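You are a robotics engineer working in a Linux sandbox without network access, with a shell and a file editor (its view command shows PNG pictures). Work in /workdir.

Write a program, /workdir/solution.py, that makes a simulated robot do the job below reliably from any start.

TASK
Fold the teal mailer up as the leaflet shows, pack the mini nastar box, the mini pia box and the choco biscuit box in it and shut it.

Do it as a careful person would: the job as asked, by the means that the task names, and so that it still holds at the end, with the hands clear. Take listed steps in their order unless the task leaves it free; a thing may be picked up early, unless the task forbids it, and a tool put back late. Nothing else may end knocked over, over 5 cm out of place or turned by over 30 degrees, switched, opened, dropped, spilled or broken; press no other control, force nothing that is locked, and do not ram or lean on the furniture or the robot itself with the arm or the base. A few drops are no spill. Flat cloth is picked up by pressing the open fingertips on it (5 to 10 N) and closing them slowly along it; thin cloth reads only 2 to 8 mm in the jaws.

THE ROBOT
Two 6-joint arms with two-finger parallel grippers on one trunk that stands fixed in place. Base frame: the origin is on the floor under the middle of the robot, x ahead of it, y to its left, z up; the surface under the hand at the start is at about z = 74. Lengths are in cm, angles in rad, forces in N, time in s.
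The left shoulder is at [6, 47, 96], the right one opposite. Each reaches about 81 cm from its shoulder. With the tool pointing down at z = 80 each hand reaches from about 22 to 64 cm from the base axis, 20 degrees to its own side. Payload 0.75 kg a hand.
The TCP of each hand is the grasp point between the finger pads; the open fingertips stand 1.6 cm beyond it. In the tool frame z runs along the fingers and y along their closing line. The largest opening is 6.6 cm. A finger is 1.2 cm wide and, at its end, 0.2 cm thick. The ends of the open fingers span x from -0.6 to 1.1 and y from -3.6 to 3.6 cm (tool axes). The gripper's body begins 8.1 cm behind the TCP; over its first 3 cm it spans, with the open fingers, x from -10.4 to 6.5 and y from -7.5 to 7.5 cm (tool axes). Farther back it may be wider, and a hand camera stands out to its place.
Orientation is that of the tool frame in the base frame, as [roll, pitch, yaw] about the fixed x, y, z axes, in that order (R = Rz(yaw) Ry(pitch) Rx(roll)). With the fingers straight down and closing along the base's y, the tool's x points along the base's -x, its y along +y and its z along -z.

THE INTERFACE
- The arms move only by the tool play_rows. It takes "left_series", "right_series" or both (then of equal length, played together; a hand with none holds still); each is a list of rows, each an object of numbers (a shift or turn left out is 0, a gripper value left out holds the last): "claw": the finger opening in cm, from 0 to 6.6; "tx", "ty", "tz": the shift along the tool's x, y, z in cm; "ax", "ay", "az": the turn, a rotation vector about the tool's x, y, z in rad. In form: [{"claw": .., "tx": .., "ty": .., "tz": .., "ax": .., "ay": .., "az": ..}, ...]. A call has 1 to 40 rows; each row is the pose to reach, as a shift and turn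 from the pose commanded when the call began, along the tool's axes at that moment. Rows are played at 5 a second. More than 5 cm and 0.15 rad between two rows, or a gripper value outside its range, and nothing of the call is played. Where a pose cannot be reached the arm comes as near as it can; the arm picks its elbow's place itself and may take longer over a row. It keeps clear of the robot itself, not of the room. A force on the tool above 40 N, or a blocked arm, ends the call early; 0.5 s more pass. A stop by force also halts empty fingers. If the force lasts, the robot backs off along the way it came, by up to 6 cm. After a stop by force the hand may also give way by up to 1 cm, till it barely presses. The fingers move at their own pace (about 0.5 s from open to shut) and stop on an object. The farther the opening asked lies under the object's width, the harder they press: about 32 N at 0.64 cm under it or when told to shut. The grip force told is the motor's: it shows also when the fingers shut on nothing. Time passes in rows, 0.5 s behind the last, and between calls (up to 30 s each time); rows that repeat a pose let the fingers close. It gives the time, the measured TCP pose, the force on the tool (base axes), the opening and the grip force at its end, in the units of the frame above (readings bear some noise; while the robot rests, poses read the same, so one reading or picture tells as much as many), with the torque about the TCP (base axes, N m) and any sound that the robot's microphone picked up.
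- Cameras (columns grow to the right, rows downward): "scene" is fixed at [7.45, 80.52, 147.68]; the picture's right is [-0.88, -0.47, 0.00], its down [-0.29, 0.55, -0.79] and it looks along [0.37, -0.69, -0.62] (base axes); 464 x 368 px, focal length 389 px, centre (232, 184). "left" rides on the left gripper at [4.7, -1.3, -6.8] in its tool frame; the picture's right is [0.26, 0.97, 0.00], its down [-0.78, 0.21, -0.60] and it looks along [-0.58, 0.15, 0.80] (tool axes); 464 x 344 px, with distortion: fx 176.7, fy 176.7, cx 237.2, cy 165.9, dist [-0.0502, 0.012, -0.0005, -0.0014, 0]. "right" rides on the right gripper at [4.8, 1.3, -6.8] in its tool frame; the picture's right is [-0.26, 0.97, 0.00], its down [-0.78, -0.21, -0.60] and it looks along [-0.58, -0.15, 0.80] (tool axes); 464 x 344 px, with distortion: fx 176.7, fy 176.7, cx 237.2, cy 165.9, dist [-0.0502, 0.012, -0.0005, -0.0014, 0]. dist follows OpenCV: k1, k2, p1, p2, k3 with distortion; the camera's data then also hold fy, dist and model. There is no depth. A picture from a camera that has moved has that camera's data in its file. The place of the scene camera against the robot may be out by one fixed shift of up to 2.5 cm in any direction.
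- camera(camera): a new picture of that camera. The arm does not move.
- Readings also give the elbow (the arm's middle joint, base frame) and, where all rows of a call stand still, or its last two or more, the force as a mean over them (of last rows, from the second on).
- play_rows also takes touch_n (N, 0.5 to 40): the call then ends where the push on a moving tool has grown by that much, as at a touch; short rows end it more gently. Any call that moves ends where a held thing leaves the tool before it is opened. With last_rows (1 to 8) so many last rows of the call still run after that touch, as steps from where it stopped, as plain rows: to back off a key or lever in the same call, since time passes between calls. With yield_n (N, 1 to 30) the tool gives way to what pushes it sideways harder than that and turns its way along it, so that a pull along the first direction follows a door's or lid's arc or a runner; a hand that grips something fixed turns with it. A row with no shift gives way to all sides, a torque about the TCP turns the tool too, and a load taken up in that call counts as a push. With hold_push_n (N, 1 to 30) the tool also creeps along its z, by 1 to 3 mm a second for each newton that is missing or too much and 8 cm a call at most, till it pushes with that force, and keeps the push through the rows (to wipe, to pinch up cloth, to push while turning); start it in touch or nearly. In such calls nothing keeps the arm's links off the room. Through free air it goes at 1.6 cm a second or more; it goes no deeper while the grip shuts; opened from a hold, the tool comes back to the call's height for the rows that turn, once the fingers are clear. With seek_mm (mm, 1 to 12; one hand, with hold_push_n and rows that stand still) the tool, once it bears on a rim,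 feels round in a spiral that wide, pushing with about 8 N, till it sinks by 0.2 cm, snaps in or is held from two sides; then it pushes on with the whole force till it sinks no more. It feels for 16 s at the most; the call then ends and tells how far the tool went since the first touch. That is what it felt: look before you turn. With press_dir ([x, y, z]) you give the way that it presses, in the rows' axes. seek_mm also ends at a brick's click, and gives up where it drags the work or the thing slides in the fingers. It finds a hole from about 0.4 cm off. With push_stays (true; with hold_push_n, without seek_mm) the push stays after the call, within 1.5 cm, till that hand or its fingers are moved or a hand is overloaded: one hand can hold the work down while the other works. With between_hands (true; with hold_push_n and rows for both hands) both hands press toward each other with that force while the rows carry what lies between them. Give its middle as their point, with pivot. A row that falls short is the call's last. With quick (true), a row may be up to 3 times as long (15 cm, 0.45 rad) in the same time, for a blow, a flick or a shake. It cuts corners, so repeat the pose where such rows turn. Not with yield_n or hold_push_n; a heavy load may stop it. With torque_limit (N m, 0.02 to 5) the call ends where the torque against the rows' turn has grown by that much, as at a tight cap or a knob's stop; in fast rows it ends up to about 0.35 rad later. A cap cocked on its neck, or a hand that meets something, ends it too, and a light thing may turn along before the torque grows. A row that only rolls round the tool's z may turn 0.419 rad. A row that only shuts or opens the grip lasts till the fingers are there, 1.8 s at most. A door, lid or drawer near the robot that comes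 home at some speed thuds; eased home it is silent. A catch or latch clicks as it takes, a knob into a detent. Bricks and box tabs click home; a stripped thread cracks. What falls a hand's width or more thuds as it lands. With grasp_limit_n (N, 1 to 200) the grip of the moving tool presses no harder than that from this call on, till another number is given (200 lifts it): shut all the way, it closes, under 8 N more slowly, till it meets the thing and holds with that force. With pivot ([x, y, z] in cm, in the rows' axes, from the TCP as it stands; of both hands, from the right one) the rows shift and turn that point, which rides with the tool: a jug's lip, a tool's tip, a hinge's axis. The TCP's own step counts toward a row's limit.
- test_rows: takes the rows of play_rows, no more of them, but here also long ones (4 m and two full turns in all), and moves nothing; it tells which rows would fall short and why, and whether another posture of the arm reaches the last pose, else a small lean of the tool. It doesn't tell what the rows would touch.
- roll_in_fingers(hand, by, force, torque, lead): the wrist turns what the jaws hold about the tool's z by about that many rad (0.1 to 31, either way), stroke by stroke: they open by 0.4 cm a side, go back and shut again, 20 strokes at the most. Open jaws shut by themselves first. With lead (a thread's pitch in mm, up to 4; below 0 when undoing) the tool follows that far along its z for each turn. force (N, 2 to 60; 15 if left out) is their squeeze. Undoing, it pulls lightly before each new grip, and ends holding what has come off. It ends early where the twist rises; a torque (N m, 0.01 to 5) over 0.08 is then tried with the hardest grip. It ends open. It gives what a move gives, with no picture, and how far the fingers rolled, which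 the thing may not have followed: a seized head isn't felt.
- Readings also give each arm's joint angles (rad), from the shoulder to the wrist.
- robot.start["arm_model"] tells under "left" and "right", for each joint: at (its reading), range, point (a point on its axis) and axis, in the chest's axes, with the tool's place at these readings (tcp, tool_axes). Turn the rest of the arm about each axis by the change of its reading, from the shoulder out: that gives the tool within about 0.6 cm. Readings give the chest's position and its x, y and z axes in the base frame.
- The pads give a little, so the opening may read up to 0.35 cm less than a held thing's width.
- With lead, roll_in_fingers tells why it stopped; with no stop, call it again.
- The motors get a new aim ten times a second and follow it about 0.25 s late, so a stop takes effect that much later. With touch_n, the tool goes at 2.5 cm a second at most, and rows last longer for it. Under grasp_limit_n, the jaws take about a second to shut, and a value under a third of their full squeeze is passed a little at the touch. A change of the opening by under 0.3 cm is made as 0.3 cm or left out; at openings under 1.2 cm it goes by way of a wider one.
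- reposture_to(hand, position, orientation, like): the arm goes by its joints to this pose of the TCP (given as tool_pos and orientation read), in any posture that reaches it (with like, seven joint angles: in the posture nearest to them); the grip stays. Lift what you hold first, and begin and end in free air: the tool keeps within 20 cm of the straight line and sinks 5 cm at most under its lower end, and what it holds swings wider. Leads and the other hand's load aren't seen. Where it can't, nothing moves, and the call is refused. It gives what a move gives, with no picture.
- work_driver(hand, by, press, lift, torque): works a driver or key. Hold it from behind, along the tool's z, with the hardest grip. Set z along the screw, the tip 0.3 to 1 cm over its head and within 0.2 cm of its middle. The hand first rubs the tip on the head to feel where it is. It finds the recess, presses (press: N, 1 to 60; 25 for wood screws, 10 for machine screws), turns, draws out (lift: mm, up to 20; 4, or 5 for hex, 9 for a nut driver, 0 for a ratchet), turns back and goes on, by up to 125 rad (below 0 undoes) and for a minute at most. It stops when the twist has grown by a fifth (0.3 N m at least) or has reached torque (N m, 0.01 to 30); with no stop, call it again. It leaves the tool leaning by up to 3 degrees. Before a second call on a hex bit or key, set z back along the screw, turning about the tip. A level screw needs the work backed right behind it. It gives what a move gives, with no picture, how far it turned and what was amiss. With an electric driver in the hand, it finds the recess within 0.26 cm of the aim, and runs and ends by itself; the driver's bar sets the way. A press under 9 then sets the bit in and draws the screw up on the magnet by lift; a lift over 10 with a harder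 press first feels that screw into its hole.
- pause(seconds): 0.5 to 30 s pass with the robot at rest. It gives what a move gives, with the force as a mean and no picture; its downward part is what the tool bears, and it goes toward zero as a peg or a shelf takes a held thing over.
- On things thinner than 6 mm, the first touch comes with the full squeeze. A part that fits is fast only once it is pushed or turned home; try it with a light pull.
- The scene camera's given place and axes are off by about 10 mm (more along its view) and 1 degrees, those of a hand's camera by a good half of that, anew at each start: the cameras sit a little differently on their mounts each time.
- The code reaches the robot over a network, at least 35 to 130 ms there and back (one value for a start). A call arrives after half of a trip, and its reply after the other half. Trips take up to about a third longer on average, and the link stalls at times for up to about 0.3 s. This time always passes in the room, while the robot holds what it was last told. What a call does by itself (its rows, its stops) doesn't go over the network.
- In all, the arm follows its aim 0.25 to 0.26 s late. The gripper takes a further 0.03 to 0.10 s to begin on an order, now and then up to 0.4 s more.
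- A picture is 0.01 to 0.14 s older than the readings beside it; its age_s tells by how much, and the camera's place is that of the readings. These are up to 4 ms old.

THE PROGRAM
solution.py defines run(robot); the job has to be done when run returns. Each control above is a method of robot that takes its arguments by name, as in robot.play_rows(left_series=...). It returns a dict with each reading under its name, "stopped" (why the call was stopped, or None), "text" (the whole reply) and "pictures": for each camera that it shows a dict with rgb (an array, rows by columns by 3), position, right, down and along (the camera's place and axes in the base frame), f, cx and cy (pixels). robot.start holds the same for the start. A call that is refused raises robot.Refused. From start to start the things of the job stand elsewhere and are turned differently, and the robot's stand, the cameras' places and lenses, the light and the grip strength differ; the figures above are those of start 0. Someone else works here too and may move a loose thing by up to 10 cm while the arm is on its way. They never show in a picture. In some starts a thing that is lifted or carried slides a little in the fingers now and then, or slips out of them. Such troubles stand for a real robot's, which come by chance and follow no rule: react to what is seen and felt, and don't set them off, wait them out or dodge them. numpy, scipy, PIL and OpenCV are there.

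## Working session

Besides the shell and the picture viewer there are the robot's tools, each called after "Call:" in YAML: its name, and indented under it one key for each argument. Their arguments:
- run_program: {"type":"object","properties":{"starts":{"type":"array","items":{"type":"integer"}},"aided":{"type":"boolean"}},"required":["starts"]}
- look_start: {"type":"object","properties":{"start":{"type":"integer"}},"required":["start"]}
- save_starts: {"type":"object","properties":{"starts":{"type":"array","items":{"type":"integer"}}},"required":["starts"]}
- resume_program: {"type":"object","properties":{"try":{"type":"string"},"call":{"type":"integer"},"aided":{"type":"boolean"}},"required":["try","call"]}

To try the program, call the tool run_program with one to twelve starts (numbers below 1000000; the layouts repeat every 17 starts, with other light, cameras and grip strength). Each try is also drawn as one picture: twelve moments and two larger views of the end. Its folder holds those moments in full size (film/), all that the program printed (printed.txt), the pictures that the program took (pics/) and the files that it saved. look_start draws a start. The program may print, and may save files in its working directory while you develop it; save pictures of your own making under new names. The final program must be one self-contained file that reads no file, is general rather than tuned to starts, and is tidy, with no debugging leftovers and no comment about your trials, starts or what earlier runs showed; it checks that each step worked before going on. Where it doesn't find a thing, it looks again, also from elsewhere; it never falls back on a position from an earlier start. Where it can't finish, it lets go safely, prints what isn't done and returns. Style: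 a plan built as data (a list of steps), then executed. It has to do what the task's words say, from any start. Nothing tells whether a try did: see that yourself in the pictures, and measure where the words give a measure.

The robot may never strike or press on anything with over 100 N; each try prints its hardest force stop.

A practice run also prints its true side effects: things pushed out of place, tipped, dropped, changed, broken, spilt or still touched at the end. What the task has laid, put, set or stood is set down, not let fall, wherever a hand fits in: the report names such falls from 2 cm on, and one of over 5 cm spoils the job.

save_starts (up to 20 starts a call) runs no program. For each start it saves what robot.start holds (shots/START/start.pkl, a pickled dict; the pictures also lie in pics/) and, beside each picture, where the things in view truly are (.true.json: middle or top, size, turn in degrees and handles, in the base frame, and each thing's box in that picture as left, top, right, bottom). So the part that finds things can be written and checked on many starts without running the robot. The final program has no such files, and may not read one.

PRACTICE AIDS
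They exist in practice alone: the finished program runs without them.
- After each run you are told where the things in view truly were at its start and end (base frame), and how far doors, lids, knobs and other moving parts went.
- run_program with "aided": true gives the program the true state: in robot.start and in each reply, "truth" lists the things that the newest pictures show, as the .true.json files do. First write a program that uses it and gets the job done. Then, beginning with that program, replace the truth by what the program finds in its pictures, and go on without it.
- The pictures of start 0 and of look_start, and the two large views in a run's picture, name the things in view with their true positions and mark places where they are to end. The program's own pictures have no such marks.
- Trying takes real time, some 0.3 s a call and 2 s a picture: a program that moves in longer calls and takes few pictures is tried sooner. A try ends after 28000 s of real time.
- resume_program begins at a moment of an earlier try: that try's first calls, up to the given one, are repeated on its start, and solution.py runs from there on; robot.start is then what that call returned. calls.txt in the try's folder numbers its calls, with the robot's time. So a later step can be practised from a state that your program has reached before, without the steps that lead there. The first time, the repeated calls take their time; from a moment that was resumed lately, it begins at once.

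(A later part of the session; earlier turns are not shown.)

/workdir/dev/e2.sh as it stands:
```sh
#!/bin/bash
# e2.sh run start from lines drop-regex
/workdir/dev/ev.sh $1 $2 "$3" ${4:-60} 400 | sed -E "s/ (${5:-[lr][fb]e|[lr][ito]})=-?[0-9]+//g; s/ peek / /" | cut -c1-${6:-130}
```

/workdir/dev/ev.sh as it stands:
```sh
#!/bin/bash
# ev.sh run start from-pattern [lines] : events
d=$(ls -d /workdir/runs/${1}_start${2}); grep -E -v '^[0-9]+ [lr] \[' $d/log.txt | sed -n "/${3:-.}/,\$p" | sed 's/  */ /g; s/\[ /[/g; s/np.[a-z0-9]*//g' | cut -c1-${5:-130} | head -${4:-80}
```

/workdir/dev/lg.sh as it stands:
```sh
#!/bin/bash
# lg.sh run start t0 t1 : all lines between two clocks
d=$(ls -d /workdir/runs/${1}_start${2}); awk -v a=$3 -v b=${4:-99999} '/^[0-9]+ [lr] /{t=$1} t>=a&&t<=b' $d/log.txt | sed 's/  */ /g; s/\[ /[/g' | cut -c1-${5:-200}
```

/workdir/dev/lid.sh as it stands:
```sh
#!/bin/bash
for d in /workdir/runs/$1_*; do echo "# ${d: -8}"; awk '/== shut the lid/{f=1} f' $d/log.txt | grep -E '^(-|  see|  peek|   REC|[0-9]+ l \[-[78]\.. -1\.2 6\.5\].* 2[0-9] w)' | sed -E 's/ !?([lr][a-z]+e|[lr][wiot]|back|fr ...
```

View /workdir/m.png

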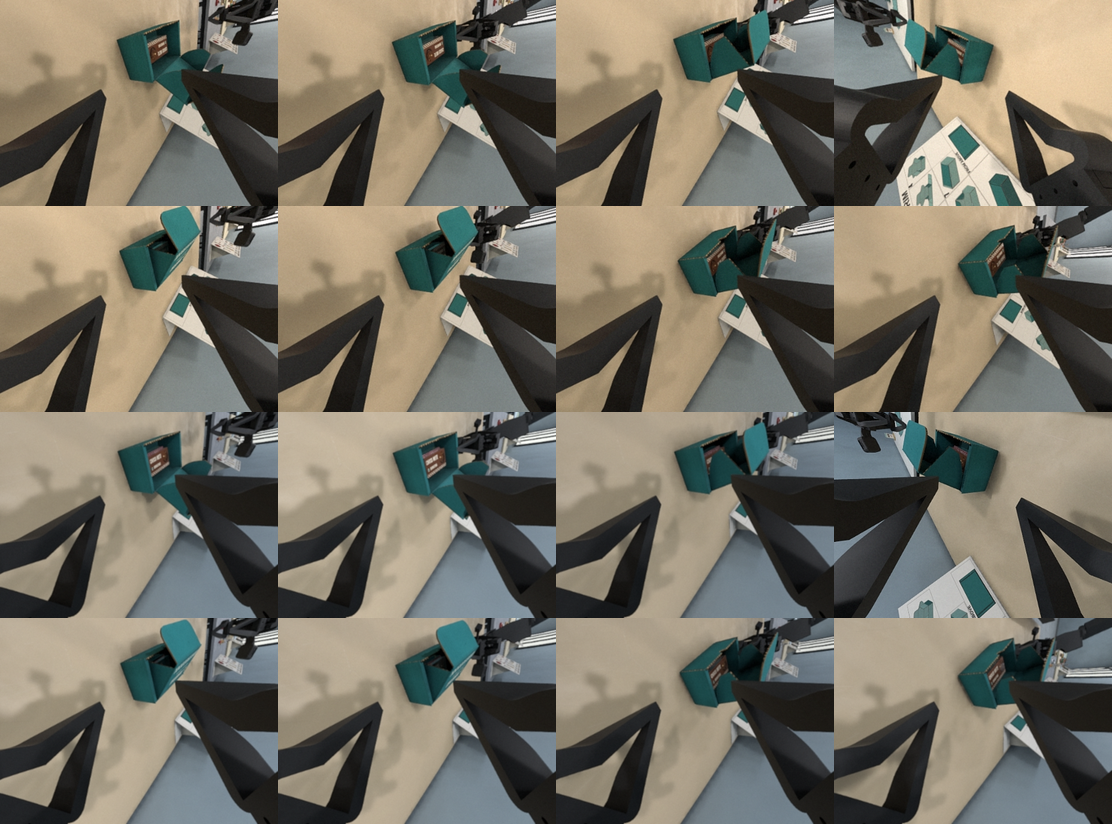

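Call:
run_program:
  starts: [106,111]
  aided: true

```text
start 106: the program ran to its end; ended at 1563 s after 748 calls; force stops 0; side effects: none; picture: runs/079_start106/film.png
truly, at the start (base frame, cm): teal mailer middle [32.7, 2.6, 74.1], turned -127.0 degrees; mini nastar box middle [36.5, 30.0, 74.8], turned -133.0 degrees; teal mailer inside top [33.0, 2.4, 74.3], turned -127.0 degrees; mini pia box middle [31.4, -29.4, 74.8], turned 34.0 degrees; choco biscuit box middle [49.3, -26.2, 74.8], turned 18.0 degrees; teal mailer right lid wing middle [39.7, -15.9, 74.1], turned to 0.0 degrees (shut 90.0, open 0.0); teal mailer right back ear middle [32.9, -11.0, 74.1], turned to 0.0 degrees (shut 90.0, open 0.0); teal mailer front wall middle [25.9, 7.8, 74.1], turned to -0.0 degrees (shut 90.0, open 0.0); teal mailer left front ear middle [32.5, 16.2, 74.1], turned to -0.0 degrees (shut 90.0, open 0.0); teal mailer right wall top middle [22.7, -10.5, 74.1], turned to 0.0 degrees (shut 90.0, open 0.0); teal mailer right inner wall middle [20.3, -13.6, 74.1], turned to 0.0 degrees (shut 90.0, open 0.0); teal mailer left outer wall middle [40.3, 12.5, 74.1], turned to -0.0 degrees (shut 90.0, open 0.0); teal mailer right front ear middle [19.5, -0.8, 74.1], turned to -0.0 degrees (shut 90.0, open 0.0); teal mailer lid middle [46.1, -7.7, 74.1], turned to -0.0 degrees (shut 90.0, open 0.0); teal mailer right outer wall middle [25.1, -7.3, 74.1], turned to -0.0 degrees (shut 90.0, open 0.0); teal mailer tuck flap middle [52.5, -12.6, 74.1], turned to -0.0 degrees (shut 90.0, open 0.0)
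truly, at the end (base frame, cm): teal mailer middle [38.7, -2.5, 74.1], turned -88.0 degrees; mini pia box middle [38.7, -2.3, 76.7], turned 90.0 degrees; choco biscuit box middle [38.7, -1.8, 78.3], turned 91.0 degrees; teal mailer right wall top middle [39.0, -11.0, 81.4], turned to 93.4 degrees (shut 90.0, open 0.0); teal mailer left wall top middle [38.4, 6.0, 81.4], turned to 94.2 degrees (shut 90.0, open 0.0); teal mailer right outer wall middle [39.0, -11.4, 77.8], turned to 89.6 degrees (shut 90.0, open 0.0); teal mailer left outer wall middle [38.4, 6.3, 77.8], turned to 89.7 degrees (shut 90.0, open 0.0); teal mailer right inner wall middle [39.0, -10.7, 77.8], turned to 86.0 degrees (shut 90.0, open 0.0); teal mailer right lid wing middle [39.2, -10.0, 78.6], turned to 94.6 degrees (shut 90.0, open 0.0); teal mailer left inner wall middle [38.4, 5.6, 77.8], turned to 85.2 degrees (shut 90.0, open 0.0); teal mailer left lid wing middle [38.7, 4.9, 78.6], turned to 96.6 degrees (shut 90.0, open 0.0); teal mailer lid middle [38.7, -2.5, 81.3], turned to 91.3 degrees (shut 90.0, open 0.0); teal mailer tuck flap middle [34.0, -2.7, 77.8], turned to 88.4 degrees (shut 90.0, open 0.0); teal mailer front wall middle [33.7, -2.7, 77.8], turned to 89.3 degrees (shut 90.0, open 0.0); teal mailer back wall middle [43.5, -2.4, 77.8], turned to 91.0 degrees (shut 90.0, open 0.0); leaflet middle [70.9, 20.9, 87.3], turned -79.0 degrees
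truly, parts that move: teal mailer right lid wing turns from 90 (shut) to 0 (open) degrees: 0 at the start, -25.7 to 162.8 on the way, 94.6 at the end; teal mailer right back ear turns from 90 (shut) to 0 (open) degrees: 0 at the start, -70 to 159.8 on the way, 89.4 at the end; teal mailer front wall turns from 90 (shut) to 0 (open) degrees: -0 at the start, -0 to 148 on the way, 89.3 at the end; teal mailer left front ear turns from 90 (shut) to 0 (open) degrees: -0 at the start, -27.4 to 161.3 on the way, 89.7 at the end; teal mailer right wall top turns from 90 (shut) to 0 (open) degrees: 0 at the start, -0.1 to 99.3 on the way, 93.4 at the end; teal mailer right inner wall turns from 90 (shut) to 0 (open) degrees: 0 at the start, 0 to 110.4 on the way, 86 at the end; teal mailer left outer wall turns from 90 (shut) to 0 (open) degrees: -0 at the start, -0 to 90.4 on the way, 89.7 at the end; teal mailer right front ear turns from 90 (shut) to 0 (open) degrees: -0 at the start, -27.4 to 160.2 on the way, 89.5 at the end
The mailer is folded, packed and shut.

start 111: the program ran to its end; ended at 1100 s after 505 calls; force stops 0; side effects: none; picture: runs/079_start111/film.png
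truly, at the start (base frame, cm): teal mailer middle [29.7, 7.7, 74.1], turned -119.0 degrees; mini nastar box middle [31.2, 35.2, 74.8], turned 50.0 degrees; teal mailer inside top [30.0, 7.5, 74.3], turned -119.0 degrees; mini pia box middle [54.7, -19.9, 74.8], turned -30.0 degrees; choco biscuit box middle [29.5, -32.3, 74.8], turned -44.0 degrees; teal mailer right lid wing middle [39.4, -9.5, 74.1], turned to 0.0 degrees (shut 90.0, open 0.0); teal mailer right back ear middle [31.9, -5.6, 74.1], turned to 0.0 degrees (shut 90.0, open 0.0); teal mailer left outer wall middle [35.7, 18.7, 74.1], turned to -0.0 degrees (shut 90.0, open 0.0); teal mailer left front ear middle [27.5, 21.1, 74.1], turned to -0.0 degrees (shut 90.0, open 0.0); teal mailer left wall top middle [37.7, 22.2, 74.1], turned to 0.0 degrees (shut 90.0, open 0.0); teal mailer left back ear middle [42.2, 13.0, 74.1], turned to 0.0 degrees (shut 90.0, open 0.0); teal mailer front wall middle [22.2, 11.9, 74.1], turned to -0.0 degrees (shut 90.0, open 0.0); teal mailer back wall middle [37.2, 3.6, 74.1], turned to -0.0 degrees (shut 90.0, open 0.0); teal mailer lid middle [44.5, -0.4, 74.1], turned to -0.0 degrees (shut 90.0, open 0.0); teal mailer tuck flap middle [51.6, -4.3, 74.1], turned to -0.0 degrees (shut 90.0, open 0.0); teal mailer right wall top middle [21.7, -6.7, 74.1], turned to 0.0 degrees (shut 90.0, open 0.0)
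truly, at the end (base frame, cm): teal mailer middle [35.8, -1.3, 74.1], turned -90.0 degrees; mini nastar box middle [31.7, 38.0, 74.8], turned 60.0 degrees; teal mailer inside top [36.2, -1.3, 74.3], turned -90.0 degrees; mini pia box middle [57.2, -28.4, 74.8], turned -91.0 degrees; choco biscuit box middle [29.5, -36.2, 74.8], turned 0.0 degrees; teal mailer right inner wall middle [35.8, -21.7, 74.2], turned to 0.7 degrees (shut 90.0, open 0.0); teal mailer left inner wall middle [35.8, 19.1, 74.2], turned to -0.0 degrees (shut 90.0, open 0.0); teal mailer right wall top middle [35.8, -17.8, 74.2], turned to 0.6 degrees (shut 90.0, open 0.0); teal mailer left wall top middle [35.8, 15.2, 74.2], turned to 0.5 degrees (shut 90.0, open 0.0); teal mailer right front ear middle [30.0, -11.8, 77.6], turned to -18.8 degrees (shut 90.0, open 0.0); teal mailer left front ear middle [30.1, 9.3, 77.6], turned to -14.0 degrees (shut 90.0, open 0.0); teal mailer right lid wing middle [45.3, -11.7, 84.5], turned to 0.1 degrees (shut 90.0, open 0.0); teal mailer left lid wing middle [45.3, 9.1, 84.5], turned to 0.0 degrees (shut 90.0, open 0.0); teal mailer right outer wall middle [35.8, -13.8, 74.2], turned to 0.0 degrees (shut 90.0, open 0.0); teal mailer right back ear middle [41.1, -11.9, 77.6], turned to 4.2 degrees (shut 90.0, open 0.0); teal mailer left outer wall middle [35.8, 11.2, 74.2], turned to 0.0 degrees (shut 90.0, open 0.0)
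truly, parts that move: teal mailer right lid wing turns from 90 (shut) to 0 (open) degrees: 0 at the start, 0 to 0.1 on the way, 0.1 at the end; teal mailer right back ear turns from 90 (shut) to 0 (open) degrees: 0 at the start, -73.6 to 49.5 on the way, 4.2 at the end; teal mailer left outer wall turns from 90 (shut) to 0 (open) degrees: -0 at the start, -0.1 to 2.1 on the way, 0 at the end; teal mailer left front ear turns from 90 (shut) to 0 (open) degrees: -0 at the start, -39.5 to -0 on the way, -14 at the end; teal mailer left wall top turns from 90 (shut) to 0 (open) degrees: 0 at the start, 0 to 0.7 on the way, 0.5 at the end; teal mailer left back ear turns from 90 (shut) to 0 (open) degrees: 0 at the start, -73.6 to 0 on the way, -38.6 at the end; teal mailer front wall turns from 90 (shut) to 0 (open) degrees: -0 at the start, -0 to 151.4 on the way, 86.1 at the end; teal mailer back wall turns from 90 (shut) to 0 (open) degrees: -0 at the start, -0 to 108.1 on the way, 80.1 at the end
In the move crease_tab, a hand cannot reach [39. -7. 76.].
In the move crease_tab, a hand cannot reach [39. -6. 76.].
In the move crease_tab, a hand cannot reach [39. -6. 76.].
In the move crease_tab, a hand cannot reach [39. -7. 76.].
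In the move crease_tab, a hand cannot reach [39. -6. 76.].
In the move crease_tab, a hand cannot reach [39. -6. 76.].
In the move crease_tab, a hand cannot reach [39. -6. 76.].
Could not fold the right back ear in: it did not work in 8 tries. Not done: fold the right back ear in; fold the right front ear in; fold the left back ear in; fold the left front ear in; roll the left side wall over the ears; roll the right side wall over the ears; pack the mini nastar box; pack the mini pia box; pack the choco biscuit box; fold the tuck flap; fold the right wing in; fold the left wing in; shut the lid
```

```bash
cd /workdir; ls runs/078_start106; awk '$1>=785 && $1<=825' runs/078_start106/calls.txt | tr '\n' ';' ; echo; echo; awk '$1>=735 && $1<=775' runs/078_start111/calls.txt | tr '\n' ';'; echo; cat runs/078_start106/pics/881_right.json | head -c 600; echo; dev/lid.sh 079
```

```text
calls.txt
film
film.png
pics
printed.txt
solution.py
785 1668.3 s play_rows;786 1669.8 s play_rows;787 1676.8 s play_rows;788 1676.9 s camera;789 1678.5 s play_rows;790 1680.3 s play_rows;791 1685.3 s play_rows;792 1685.3 s camera;793 1687.8 s play_rows;794 1689.5 s play_rows;795 1694.3 s play_rows;796 1699.9 s pause;797 1701.8 s play_rows;798 1703.4 s play_rows;799 1705.4 s play_rows;800 1705.4 s camera;801 1708.7 s play_rows;802 1710.0 s play_rows;803 1711.6 s play_rows;804 1711.7 s camera;805 1714.9 s play_rows;806 1716.1 s play_rows;807 1717.0 s play_rows;808 1718.0 s play_rows;809 1719.0 s play_rows;810 1719.9 s play_rows;811 1722.7 s play_rows;812 1726.4 s play_rows;813 1728.2 s play_rows;814 1730.1 s play_rows;815 1732.3 s play_rows;816 1736.9 s pause;817 1739.4 s play_rows;818 1743.6 s play_rows;819 1743.7 s camera;820 1747.6 s play_rows;821 1749.4 s play_rows;822 1754.9 s play_rows;823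 1754.9 s camera;824 1757.6 s play_rows;825 1759.3 s play_rows;

735 1555.9 s play_rows;736 1562.9 s play_rows;737 1563.0 s camera;738 1564.9 s play_rows;739 1566.8 s play_rows;740 1572.3 s play_rows;741 1572.4 s camera;742 1574.9 s play_rows;743 1576.7 s play_rows;744 1581.6 s play_rows;745 1587.2 s pause;746 1589.2 s play_rows;747 1590.9 s play_rows;748 1592.9 s play_rows;749 1593.0 s camera;750 1595.8 s play_rows;751 1597.2 s play_rows;752 1598.9 s play_rows;753 1599.0 s camera;754 1602.3 s play_rows;755 1603.5 s play_rows;756 1604.5 s play_rows;757 1605.5 s play_rows;758 1606.5 s play_rows;759 1609.4 s play_rows;760 1612.4 s play_rows;761 1614.2 s play_rows;762 1616.3 s play_rows;763 1618.5 s play_rows;764 1623.1 s pause;765 1625.7 s play_rows;766 1630.1 s play_rows;767 1630.2 s camera;768 1633.9 s play_rows;769 1635.7 s play_rows;770 1641.2 s play_rows;771 1641.3 s camera;772 1644.0 s play_rows;773 1645.8 s play_rows;774 1647.3 s play_rows;775 1653.5 s play_rows;
{"position": [32.58, -31.15, 95.49], "right": [0.2811, 0.5711, 0.7712], "down": [0.7642, -0.6194, 0.1801], "along": [0.5806, 0.5387, -0.6105], "f": 176.7, "cx": 237.2, "cy": 165.9, "fy": 176.7, "dist": [-0.0502, 0.012, -0.0005, -0.0014, 0], "model": "radial", "age_s": 0.046}
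# start106
- right tip_lid 55 
 see 0.72 330 lid=-39 flap=80 [ 37.9 -1.5 -89.6] [-0.2 0.1 0.4]
1506 l [-7.4 -1.2 6.5] e -0.09 0.14 -0.18 F -0 2 20 w 2.57 
 see 0.79 320 lid=-40 flap=79 [ 37.9 -2.3 -89. ] [-0.2 0.2 0.2]
 see 0.92 311 lid=23 flap=79 [ 37.8 -2.3 -88.9] [-0.3 0.1 0.2]
- right tuck 
 see 0.87 321 lid=23 flap=78 [ 37.8 -2.7 -88.6] [-0.3 -0.3 0.6]
 see 0.82 239 lid=91 flap=87 [ 38.4 -2.4 -87.6] [-0.3 0.2 0.4]
# start111
```

```bash
cd /workdir && dev/e2.sh 079 111 'stand the back wall up' 60 '[lr][itow]' 150
```

```text
== stand the back wall up at 483.1
- right pry right back ear (12.86, 8.6) (1, 0) (0, -1) 1 {'right back ear': 48} 2.5 
 see 0.95 372 front=55 [37.3 -0.5 -91.6] [0.4 0.3 0.4]
 see 0.93 350 front=55 [37.4 -0.5 -91.6] [0.5 0.3 0.4]
 see 0.95 361 front=55 rbe=27 [37.5 -0.5 -91.5] [0.6 0.3 0.6]
- right raise_back 84 
 see 0.96 371 front=55 rbe=27 [37.4 -0.6 -91.5] [0.4 0.2 0.5]
 see 0.93 363 front=55 rbe=27 [37.5 -0.5 -91.4] [0.6 0.3 0.5]
 see 0.92 346 front=55 back=41 rbe=-5 [37.5 -0.5 -91.4] [0.6 0.3 0.5]
- right crease_back 156 -68 
 see 1.02 342 front=55 back=41 rbe=-3 [37.4 -0.6 -91.3] [0.4 0.2 0.6]
 see 0.96 346 front=55 back=40 rbe=-4 [37.5 -0.6 -91.3] [0.5 0.3 0.6]
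 dwell [-0.26 -0.5 -0.55]
 see 0.94 379 front=55 back=90 lid=-36 lbe=-34 rbe=-39 [37.4 -0.5 -91.5] [0.5 0.3 0.5] !lbe=-39
== stand the front wall up at 631.9
- right swing_front 151 
 dwell [0.2 -0.04 -0.29]
 see 0.96 424 front=90 back=89 lid=-35 lfe=-17 lbe=-34 rfe=-19 rbe=-40 [37.6 -0.5 -90.8] [0.5 0.3 0.5] !lbe=-39
== bring the box within easy reach at 666.0
== fold the right back ear in at 666.0
- right crease_tab back ear 158 
 see 1.03 418 front=89 back=89 lid=-35 lfe=-19 lbe=-37 rfe=-18 rbe=-40 [37.5 -0.6 -90.9] [0.4 0.2 0.5]
 see 0.92 422 front=90 back=88 lid=-35 lfe=-18 lbe=-37 rfe=-19 rbe=-41 [37.7 -0.5 -91. ] [0.5 0.3 0.5]
 see 0.89 409 front=92 back=90 lid=-35 lfe=-18 lbe=-37 rfe=-20 rbe=5 [36.5 -1. -96. ] [0.4 0.3 0.7]
- right crease_tab back ear 158 1
 RECOVER a hand cannot reach [39. -7. 76.]
 see 0.96 408 front=87 back=89 lid=-35 lfe=-17 lbe=-37 rfe=-19 rbe=5 [36.4 -0.7 -93.8] [0.5 0.3 0.5]
- right crease_tab back ear 158 2
 see 0.89 409 front=89 back=88 lid=-35 lfe=-18 lbe=-37 rfe=-19 rbe=5 [36.5 -0.7 -93.9] [0.6 0.3 0.4]
 RECOVER a hand cannot reach [39. -6. 76.]
 see 0.93 383 front=83 back=86 lid=-35 lfe=-15 lbe=-37 rfe=-20 rbe=5 [35.8 -0.8 -95.9] [0.5 0.3 0.5]
- None drag 3
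 drag {'left': (-14.5, 0, 0.55), 'right': (14.5, 0, 0.55)} 11 [37.3 -1. -90. ]
 see 0.95 415 front=83 back=86 lid=-36 lfe=-15 lbe=-37 rfe=-20 rbe=5 [35.8 -0.8 -95.9] [0.5 0.3 0.5]
 see 0.93 386 front=83 back=86 lid=-36 lfe=-15 lbe=-37 rfe=-20 rbe=4 [37. -1. -91.4] [0.5 0.3 0.5]
- right crease_tab back ear 158 3
 see 0.83 393 front=89 back=85 lid=-36 lfe=-14 lbe=-37 rfe=-19 rbe=4 [36.8 -1. -91.1] [0.5 0.3 0.6]
 RECOVER a hand cannot reach [39. -6. 76.]
 see 0.94 418 front=85 back=84 lid=-36 lfe=-13 lbe=-37 rfe=-20 rbe=4 [36.3 -0.9 -91.5] [0.5 0.3 0.5]
- None drag 3
 drag {'left': (-14.5, 0, 0.55), 'right': (14.5, 0, 0.55)} 11 [37.3 -1. -90. ]
 see 0.80 404 front=84 back=84 lid=-36 lfe=-13 lbe=-37 rfe=-19 rbe=4 [36.3 -0.9 -91.6] [0.5 0.3 0.4]
 see 0.98 414 front=85 back=84 lid=-36 lfe=-14 lbe=-37 rfe=-20 rbe=4 [37.2 -1.1 -90.4] [0.5 0.3 0.5]
- right crease_tab back ear 158 3
 see 0.85 407 front=89 back=83 lid=-35 lfe=-13 lbe=-36 rfe=-19 rbe=4 [37.1 -1.1 -90.2] [0.6 0.3 0.5]
 RECOVER a hand cannot reach [39. -7. 76.]
 see 0.87 393 front=86 back=82 lid=-35 lfe=-12 lbe=-36 rfe=-19 rbe=5 [36.5 -1. -89.5] [0.5 0.3 0.6]
- right crease_tab back ear 158 3
 see 0.83 410 front=90 back=82 lid=-35 lfe=-12 lbe=-36 rfe=-19 rbe=4 [36.4 -1.1 -89.8] [0.6 0.3 0.5]
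 RECOVER a hand cannot reach [39. -6. 76.]
 see 0.95 417 front=85 back=81 lid=-35 lfe=-13 lbe=-36 rfe=-20 rbe=6 [36. -1. -89.9] [0.5 0.3 0.5]
- None drag 3
 drag {'left': (-14.5, 0, 0.55), 'right': (14.5, 0, 0.55)} 11 [37.3 -1. -90. ]
 see 0.90 411 front=85 back=81 lid=-35 lfe=-13 lbe=-36 rfe=-20 rbe=5 [36. -1. -90.] [0.5 0.3 0.5]
 see 0.96 414 front=85 back=81 lid=-36 lfe=-13 lbe=-36 rfe=-20 rbe=4 [36.8 -1.1 -89.7] [0.6 0.3 0.5]
- right crease_tab back ear 158 3
 see 0.88 408 front=89 back=81 lid=-36 lfe=-12 lbe=-36 rfe=-19 rbe=4 [36.8 -1.1 -89.4] [0.5 0.3 0.6]
 RECOVER a hand cannot reach [39. -6. 76.]
 see 0.95 384 front=84 back=80 lid=-36 lfe=-13 lbe=-36 rfe=-20 rbe=4 [36.2 -1. -90.3] [0.5 0.3 0.4]
- None drag 3
```

```bash
cd /workdir && cat dev/dev.py
```

```text
"""dev hooks: logging, truth, clearance, checkpoints"""
import pickle,sys,os,numpy as np,cv2
sys.path.insert(0,'/workdir/dev'); import shape
from scipy.spatial import cKDTree
np.set_printoptions(precision=2,suppress=True,linewidth=200)
DEC=0; M=None; JOB=None; DRY=False; LOGF=None; TRUTH={}; REC=[]; SNAP=[]; QUIET=False; IGNORE=()
LEAF=None; STEP=''
def leafgap(C,L):
    x,y,a=L; u=np.array([np.cos(np.radians(a)),np.sin(np.radians(a))]); v=np.array([-u[1],u[0]]); P=C[:,:2]-[x,y]; U,V,Z=P@u,P@v+9.65,C[:,2]-74
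    d=np.c_[np.abs(U)-21,(.505*Z-V)*.893,Z-26.5]; return np.where((d>0).any(1),np.linalg.norm(np.maximum(d,0),axis=1),d.max(1)).min()
def log(*a):
    global LOGF,STEP
    if a[0]=='-': STEP=' '.join(map(str,a[1:4]))
    if LOGF is None: LOGF=open('log.txt','w')
    print(*a,file=LOGF,flush=True)
def start(robot):
    TRUTH.update({t['name']:t for t in robot.start.get('truth',[])})
    if 'arm_model' in robot.start: pickle.dump(robot.start,open('start.pkl','wb')); return robot.start
    r=dict(robot.pause(seconds=.5)); r['arm_model']=pickle.load(open('/workdir/shots/5/start.pkl','rb'))['arm_model']; return r
def before(rig):
    if DRY: rig.robot.dry(rig)
def loc(p): return JOB.box.local(p) if getattr(JOB,'box',None) else p
def moved(rig,h):
    a=rig.arms[h]; r=rig.reply; R=JOB.box.R if getattr(JOB,'box',None) else np.eye(3)
    f=lambda v:' '.join('%.1f'%x for x in v)
    if not QUIET or r['stopped']: log(f"{r['clock']:.0f} {h[0]} [{f(loc(a.aim.p))}] e",' '.join('%.2f'%x for x in (a.tip(a.q)[0]-a.aim.p)@R),'F',' '.join('%.0f'%x for x in np.array(r.get(h+'_mean force',r[h+'_force']))@R),'w',a.width,'STOP '+str(r['stopped'])[:90] if r['stopped'] else '')
    extra=[l[:260] for l in r['text'].split('\n') if l.strip() and not l.startswith(('left_','right_','chest','clock','left joints','right joints','stops so'))]
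    if extra: log('   ',extra)
def panel_points(box):
    out={}
    for n,(_,_,_,o) in M.PANELS.items():
        if n not in _PP:
            o=np.array(o,np.float32); lo,hi=o.min(0),o.max(0)
            G=np.stack(np.meshgrid(np.arange(lo[0],hi[0]+.01,.4),np.arange(lo[1],hi[1]+.01,.4)),-1).reshape(-1,2)
            G=G[[cv2.pointPolygonTest(o,(float(x),float(y)),False)>=0 for x,y in G]]; _PP[n]=np.c_[G,np.full(len(G),.15)]
        out[n]=box.world(M.folded(n,_PP[n],box.angles))
    return out
_PP={}; CLOUD=[]
NF=2*len(shape.FING)
def check(rig,h,track):
    if not DRY and not os.environ.get('CHECK'): return
    o=rig.arms[M.OTHER[h]]; CO=shape.armcloud(o,o.q_aim,o.aim.claw); a=rig.arms[h]; box=getattr(JOB,'box',None); worst={}
    PP=panel_points(box) if box else {}
    for k in sorted({*range(0,len(track),2),len(track)-1}):
        q,aim=track[k]; C=shape.armcloud(a,q,aim.claw); ang=getattr(aim,'angles',None)
        if box and getattr(JOB,'bench',None): CLOUD.append((STEP,h,sys._getframe(3).f_code.co_name,box.local(C[::2])))
        if ang: 
            keep=dict(box.angles); box.angles.update(ang); PP=panel_points(box); box.angles=keep
        g={'hands':shape.gap(CO,C)-1,'stand':shape.standgap(C)-.5,'table':C[NF:,2].min()-74,'j5':q[4]*3,'j3':q[2]*2,'j6':(3.05-abs(q[5]))*20}
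        if LEAF is not None: g['leaf']=leafgap(C,LEAF)-1.5
        T=cKDTree(C[NF:]); Fi=cKDTree(C[:NF][np.tile(shape.FING[:,2]<-3,2)]); TO=cKDTree(CO[np.r_[np.tile(shape.FING[:,2]<-2,2),np.ones(len(CO)-NF,bool)]])
        for n,P in PP.items():
            g['body-'+n]=T.query(P,distance_upper_bound=3)[0].min(); g['fing-'+n]=Fi.query(P,distance_upper_bound=3)[0].min()+.6
            if ang: g['other-'+n]=TO.query(P,distance_upper_bound=3)[0].min()+(.4 if n!='front' else 1)
        for n,v in g.items():
            if v<worst.get(n,(float(os.environ.get('TH',.55)),))[0]: worst[n]=(v,k)
    if worst: log('   CLOSE',h[0],loc(track[-1][1].p).round(1),len(track),' '.join(f'{n}:{v:.1f}@{k}' for n,(v,k) in worst.items()))
def snap(tag=''):
    if not DRY or not os.environ.get('SNAP'): return
    b=JOB.box; items=[(M.folded(n,np.c_[np.array(o),np.full(len(o),.15)],b.angles),(0,150,150),True) for n,(_,_,_,o) in M.PANELS.items()]
    for h,c in (('left',(200,0,0)),('right',(0,0,200))):
        a=JOB.rig.arms[h]; items.append((b.local(shape.armcloud(a,a.q_aim,a.aim.claw)),c,False))
    cv2.imwrite(f'/tmp/dry/{tag}.png',shape.views(items)[...,::-1])
NAMES={'front':'front wall','back':'back wall','lid':'lid','flap':'tuck flap'}
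for _h in ('left','right'):
    NAMES.update({f'{_h} {a}':f'{_h} {b}' for a,b in (('front ear','front ear'),('back ear','back ear'),('wing','lid wing'),('outer','outer wall'),('top','wall top'),('inner','inner wall'))})
def true_angles(tr): return {n:tr['teal mailer '+t]['now'] for n,t in NAMES.items() if 'teal mailer '+t in tr}
def true_pose(tr):
    if 'teal mailer' not in tr: return None
    t=tr['teal mailer']; p=np.array([*t['centre'][:2],t['yaw']],float); A=[np.array([0,0.])];B=[p[:2]]; ang=true_angles(TRUTH)
    for n,v in NAMES.items():
        if 'teal mailer '+v in tr and (n.endswith('outer') or n in('front','back') or (n.endswith(('top','inner')) and abs(ang.get(n.split()[0]+' outer',9))<1)): A.append(M.PANELS[n][1]);B.append(tr['teal mailer '+v]['pivot'][:2])
    A=np.array(A)@[1,1j];B=np.array(B)@[1,1j]; a=A-A.mean(); z=(B-B.mean())@a.conj()+150*np.exp(1j*np.radians(p[2])); z/=abs(z); c=B.mean()-z*A.mean()
    return np.array([c.real,c.imag,np.degrees(np.angle(z))])
def short(n): return ''.join(w[0] for w in n.split()) if ' ' in n else n
def seen(cam,reply,tag='',show=False):
    global LAST
    LAST=tr={t['name']:t for t in reply.get('truth',[])}; TRUTH.update(tr); rig=JOB.rig
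    REC.append(dict(cam=cam,pic=reply['pictures'][cam],q={h:a.q for h,a in rig.arms.items()},w={h:a.width for h,a in rig.arms.items()},truth=tr,tag=tag or sys._getframe(2).f_code.co_name,before=(JOB.belief.state,JOB.belief.P.copy()) if getattr(JOB,'belief',None) else None,earlier=sys._getframe(2).f_locals.get('earlier'),locked=set(getattr(JOB,'locked',())),clock=rig.reply['clock'],box=(JOB.box.pose.copy(),dict(JOB.box.angles)) if getattr(JOB,'box',None) else None))
    if tr and show:
        t=tr.get('teal mailer')
        log('  peek',cam[0],tag,' '.join(f'{short(n)}={v:.{DEC}f}' for n,v in sorted(true_angles(tr).items()) if abs(v)>.9),true_pose(tr).round(1) if t else '','tilt %d'%t['tilt'] if t and t['tilt'] else '')
    return tr
def peek(cam,tag):
    snap(f'{JOB.rig.reply["clock"]:04.0f}_{tag}')
    if (PEEK is True or PEEK and tag in PEEK) and not DRY: seen(cam,JOB.robot.camera(camera=cam),tag,True)
def report(job,used=None):
    if DRY: return
    if used is not None: log('   used',''.join('01'[bool(u)] for u in used),job.box.pose,round(job.box.z,2))
    REC[-1]['after']=(job.belief.state,job.belief.P.copy())
    if not LAST: return
    ta=true_angles(LAST); p=true_pose(LAST); g=job.belief.debug; bad={n:v for n,v in ta.items() if abs(v-job.box.angles[n])>3.5 and n not in job.locked}
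    log('  see %.2f'%g.get('share',0),g.get('n'),' '.join(f'{short(n)}={v:.0f}' for n,v in job.box.angles.items() if abs(v)>2.5 and n not in job.locked),job.box.pose.round(1),'' if p is None else (job.box.pose-p).round(1),*[f'!{short(n)}={v:.0f}' for n,v in bad.items()])
    if FIX: job.box.angles.update({n:v for n,v in bad.items() if abs(v-job.box.angles[n])>6})
def good(job,name,place):
    t=LAST.get(name); log('   good',name[:9],place,'fill %.2f'%getattr(job.bench,'fill',0),*([t['centre'],t['yaw'],t['tilt']] if t else []))
PRY=False; RESUME=UNTIL=None; STOP=False; PEEK=False; FIX=False; LAST={}
def skip(job,task):
    global RESUME,STOP
    if STOP: return True
    if RESUME:
        if task!=RESUME[1]: return True
        restore(RESUME[0],RESUME[2] if len(RESUME)>2 else task); RESUME=None
        if DRY: job.robot.dry(job.rig)
    checkpoint(task); STOP=task==UNTIL
def finish(job): checkpoint('end'); save()
def checkpoint(name):
    st={k:v for k,v in JOB.__dict__.items() if k not in('rig','robot')}
    class Pk(pickle.Pickler):
        def reducer_override(s,o): return (_cls,(o.__name__,)) if isinstance(o,type) and getattr(M,o.__name__,None) is o and o.__name__ in('Arm','Aim','Mailer','Belief','Bench') else NotImplemented
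    with open(f'cp_{name.replace(" ","_")}.pkl','wb') as f: Pk(f).dump((st,JOB.rig.arms,TRUTH))
    log('==',name,'at',JOB.rig.reply['clock'])
def _cls(n): return getattr(M,n)
def restore(run,name):
    st,JOB.rig.arms,T=pickle.load(open(f'/workdir/runs/{run}/cp_{name.replace(" ","_")}.pkl','rb')); JOB.__dict__.update(st); TRUTH.update(T)
def save(): pickle.dump(REC,open('rec.pkl','wb'))

def dry_lock(job):
    for side in ('left','right'):
        if job.box.angles[side+' outer']>78 and job.box.angles[side+' top']+job.box.angles[side+' inner']>158:
            parts={f'{side} {part}': 90 for part in ('outer','top','inner','front ear','back ear')}; job.box.angles.update(parts); job.locked|=set(parts)
```

```bash
cd /workdir && dev/lg.sh 079 111 666 770 170 | sed -E 's/ (l[fb]e|rfe|lid)=-?[0-9]+//g' | head -60; echo; dev/lg.sh 079 106 0 99999 170 | awk '/== fold the right back ear/{f=1} f' | sed -E 's/ (l[fb]e|rfe|lid)=-?[0-9]+//g' | head -24
```

```text
666 r [21.0 -3.0 15.0] e -0.15 0.05 0.24 F -2 6 -2 w 6.59 
 see 0.96 424 front=90 back=89 rbe=-40 [37.6 -0.5 -90.8] [0.5 0.3 0.5] !lbe=-39
== bring the box within easy reach at 666.0
== fold the right back ear in at 666.0
- right crease_tab back ear 158 
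670 l [-14.4 0.7 0.6] e 0.12 0.09 0.02 F -3 -2 6 w 6.59 
672 l [-14.4 0.7 10.0] e 0.03 -0.07 -0.06 F 0 -0 -5 w 6.59 
676 l [-21.0 -3.0 15.0] e 0.10 -0.26 0.06 F 3 6 -4 w 6.59 
 see 1.03 418 front=89 back=89 rbe=-40 [37.5 -0.6 -90.9] [0.4 0.2 0.5]
681 l [-3.5 -5.0 11.1] e -0.20 0.14 -0.14 F -6 -4 2 w 4.0 
683 l [-3.5 -5.0 5.1] e -0.08 0.08 -0.02 F -0 1 3 w 4.0 
684 l [-3.5 -5.0 5.1] e -0.21 0.16 -0.22 F -2 -0 2 w 0.19 
686 l [-3.5 -5.0 5.1] e -0.22 0.11 -0.24 F 1 1 16 w 0.19 
 see 0.92 422 front=90 back=88 rbe=-41 [37.7 -0.5 -91. ] [0.5 0.3 0.5]
690 r [15.5 10.2 7.6] e -0.12 0.01 -0.10 F 1 -8 3 w 0.0 
692 r [9.6 8.8 3.1] e -0.04 0.12 0.10 F 3 -6 3 w 0.0 
697 r [5.5 3.1 2.9] e 1.76 2.77 0.69 F 8 1 2 w 2.75 
698 r [5.5 3.8 3.0] e 1.18 2.01 0.38 F 8 -2 6 w 1.47 
706 r [9.3 3.9 2.6] e 0.23 0.50 0.02 F -4 9 -5 w 4.29 
708 r [15.2 5.2 7.1] e 0.02 0.06 0.05 F -3 6 -5 w 4.32 
712 r [21.0 -3.0 15.0] e -0.07 -0.02 0.21 F -2 6 -3 w 6.59 
 see 0.89 409 front=92 back=90 rbe=5 [36.5 -1. -96. ] [0.4 0.3 0.7]
- right crease_tab back ear 158 1
717 r [17.7 8.2 7.4] e -0.11 -0.09 0.01 F 2 -6 4 w 0.26 
719 r [11.9 6.9 2.7] e -0.06 0.19 -0.13 F 3 -5 3 w 0.26 
 RECOVER a hand cannot reach [39. -7. 76.]
720 r [11.9 6.9 2.7] e -0.10 0.28 -0.22 F 2 -4 3 w 2.98 
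722 r [16.9 8.0 6.9] e -0.02 0.11 -0.14 F -2 5 -5 w 2.98 
724 r [16.9 8.0 14.3] e 0.09 -0.09 -0.24 F -1 -1 -4 w 2.98 
727 r [21.0 -3.0 15.0] e 0.00 0.12 0.22 F -1 5 -4 w 6.56 
729 l [-3.5 -4.2 5.1] e -0.52 -0.82 -1.65 F 1 -0 -4 w 3.04 
730 l [-6.9 -4.5 11.1] e -0.05 0.00 -0.13 F 6 5 -4 w 3.04 
732 l [-6.9 -4.5 14.3] e -0.01 -0.06 -0.05 F 1 1 -5 w 3.04 
736 l [-21.0 -3.0 15.0] e 0.14 0.04 0.13 F 1 6 -3 w 6.59 
 see 0.96 408 front=87 back=89 rbe=5 [36.4 -0.7 -93.8] [0.5 0.3 0.5]
- right crease_tab back ear 158 2
742 l [-3.5 -5.2 11.1] e -0.15 0.18 -0.13 F -6 -4 2 w 4.0 
744 l [-3.5 -5.2 5.1] e -0.05 0.05 -0.13 F 0 1 4 w 4.0 
746 l [-3.5 -5.2 5.1] e -0.12 0.24 -0.17 F -0 1 3 w 0.19 
748 l [-3.5 -5.2 5.1] e -0.10 0.19 -0.18 F 0 1 15 w 0.19 
 see 0.89 409 front=89 back=88 rbe=5 [36.5 -0.7 -93.9] [0.6 0.3 0.4]
751 r [17.7 8.2 7.4] e -0.04 -0.15 -0.27 F 0 -6 3 w 0.32 
753 r [11.9 7.0 2.7] e 0.03 0.01 -0.06 F 4 -5 4 w 0.32 
 RECOVER a hand cannot reach [39. -6. 76.]
754 r [11.9 7.0 2.7] e 0.01 0.08 -0.19 F 3 -5 4 w 3.04 
756 r [16.9 8.1 6.9] e 0.02 0.05 -0.23 F -3 6 -5 w 3.04 
758 r [16.9 8.1 14.3] e 0.11 -0.00 -0.11 F -1 -1 -4 w 3.04 
761 r [21.0 -3.0 15.0] e -0.02 0.08 0.13 F -2 6 -4 w 6.59 
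763 l [-3.5 -5.3 5.1] e -0.74 -0.48 -1.53 F -0 1 -5 w 2.98 
765 l [-6.9 -5.3 11.1] e 0.03 -0.08 -0.08 F 5 6 -4 w 2.98 
766 l [-6.9 -5.3 14.3] e -0.03 -0.10 0.04 F 0 -0 -5 w 2.98 
770 l [-21.0 -3.0 15.0] e 0.20 -0.10 0.17 F 3 5 -3 w 6.59 
 see 0.93 383 front=83 back=86 rbe=5 [35.8 -0.8 -95.9] [0.5 0.3 0.5]
- None drag 3
 drag {'left': (-14.5, 0, 0.55), 'right': (14.5, 0, 0.55)} 11 [37.3 -1. -90. ]

== fold the right back ear in at 715.5
- right crease_tab back ear 158 
720 l [-3.5 -5.2 11.1] e -0.08 0.12 -0.06 F -6 -4 1 w 3.98 
722 l [-3.5 -5.2 5.1] e -0.07 0.11 -0.09 F 1 1 4 w 3.98 
723 l [-3.5 -5.2 5.1] e -0.05 -0.08 -0.10 F -3 -2 4 w 0.2 
725 l [-3.5 -5.2 5.1] e -0.03 -0.08 -0.08 F -2 0 18 w 0.2 
 see 0.91 419 front=90 back=82 rbe=-40 [37.8 -1.8 -90.7] [-0.2 0. 0.3]
728 r [15.5 10.5 7.2] e -0.23 -0.24 -0.02 F 1 -8 3 w 0.0 
730 r [9.6 9.1 2.7] e -0.15 0.18 -0.17 F 4 -9 5 w 0.0 
736 r [5.5 3.1 2.9] e 2.75 3.37 -0.17 F 11 6 -3 w 2.79 
737 r [5.5 3.8 3.0] e 2.14 2.47 -0.26 F 12 -4 5 w 1.45 
745 r [9.4 4.2 2.8] e 0.17 0.81 0.12 F -3 6 -3 w 4.27 
746 r [15.3 5.5 7.3] e -0.15 0.31 0.06 F -1 7 -6 w 4.29 
750 r [21.0 -3.0 15.0] e -0.10 0.19 0.30 F -2 6 -4 w 6.6 
 see 0.77 390 front=94 back=89 rbe=7 [36.8 -2. -94.5] [-0.3 0. 0.5]
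- right crease_tab back ear 158 1
755 r [17.8 8.1 7.4] e -0.09 0.24 -0.14 F 1 -7 4 w 0.42 
757 r [12.0 6.9 2.7] e -0.00 -0.14 -0.10 F 3 -6 4 w 0.42 
761 r [5.4 2.9 2.8] e 0.66 0.66 -0.19 F 4 -2 1 w 2.86 
762 r [5.4 3.7 3.0] e 0.50 0.49 -0.20 F 5 -4 4 w 1.32 
770 r [9.1 3.9 2.6] e 0.18 -0.08 -0.24 F -3 6 -6 w 4.31 
772 r [15.1 5.1 7.1] e 0.23 0.12 -0.10 F -3 6 -5 w 4.31 
775 r [21.0 -3.0 15.0] e 0.17 -0.03 0.07 F -3 5 -2 w 6.6 
 see 0.91 445 front=92 back=89 rbe=98 [37. -1.9 -93.5] [-0.3 -0. 0.3] !rbe=92
```

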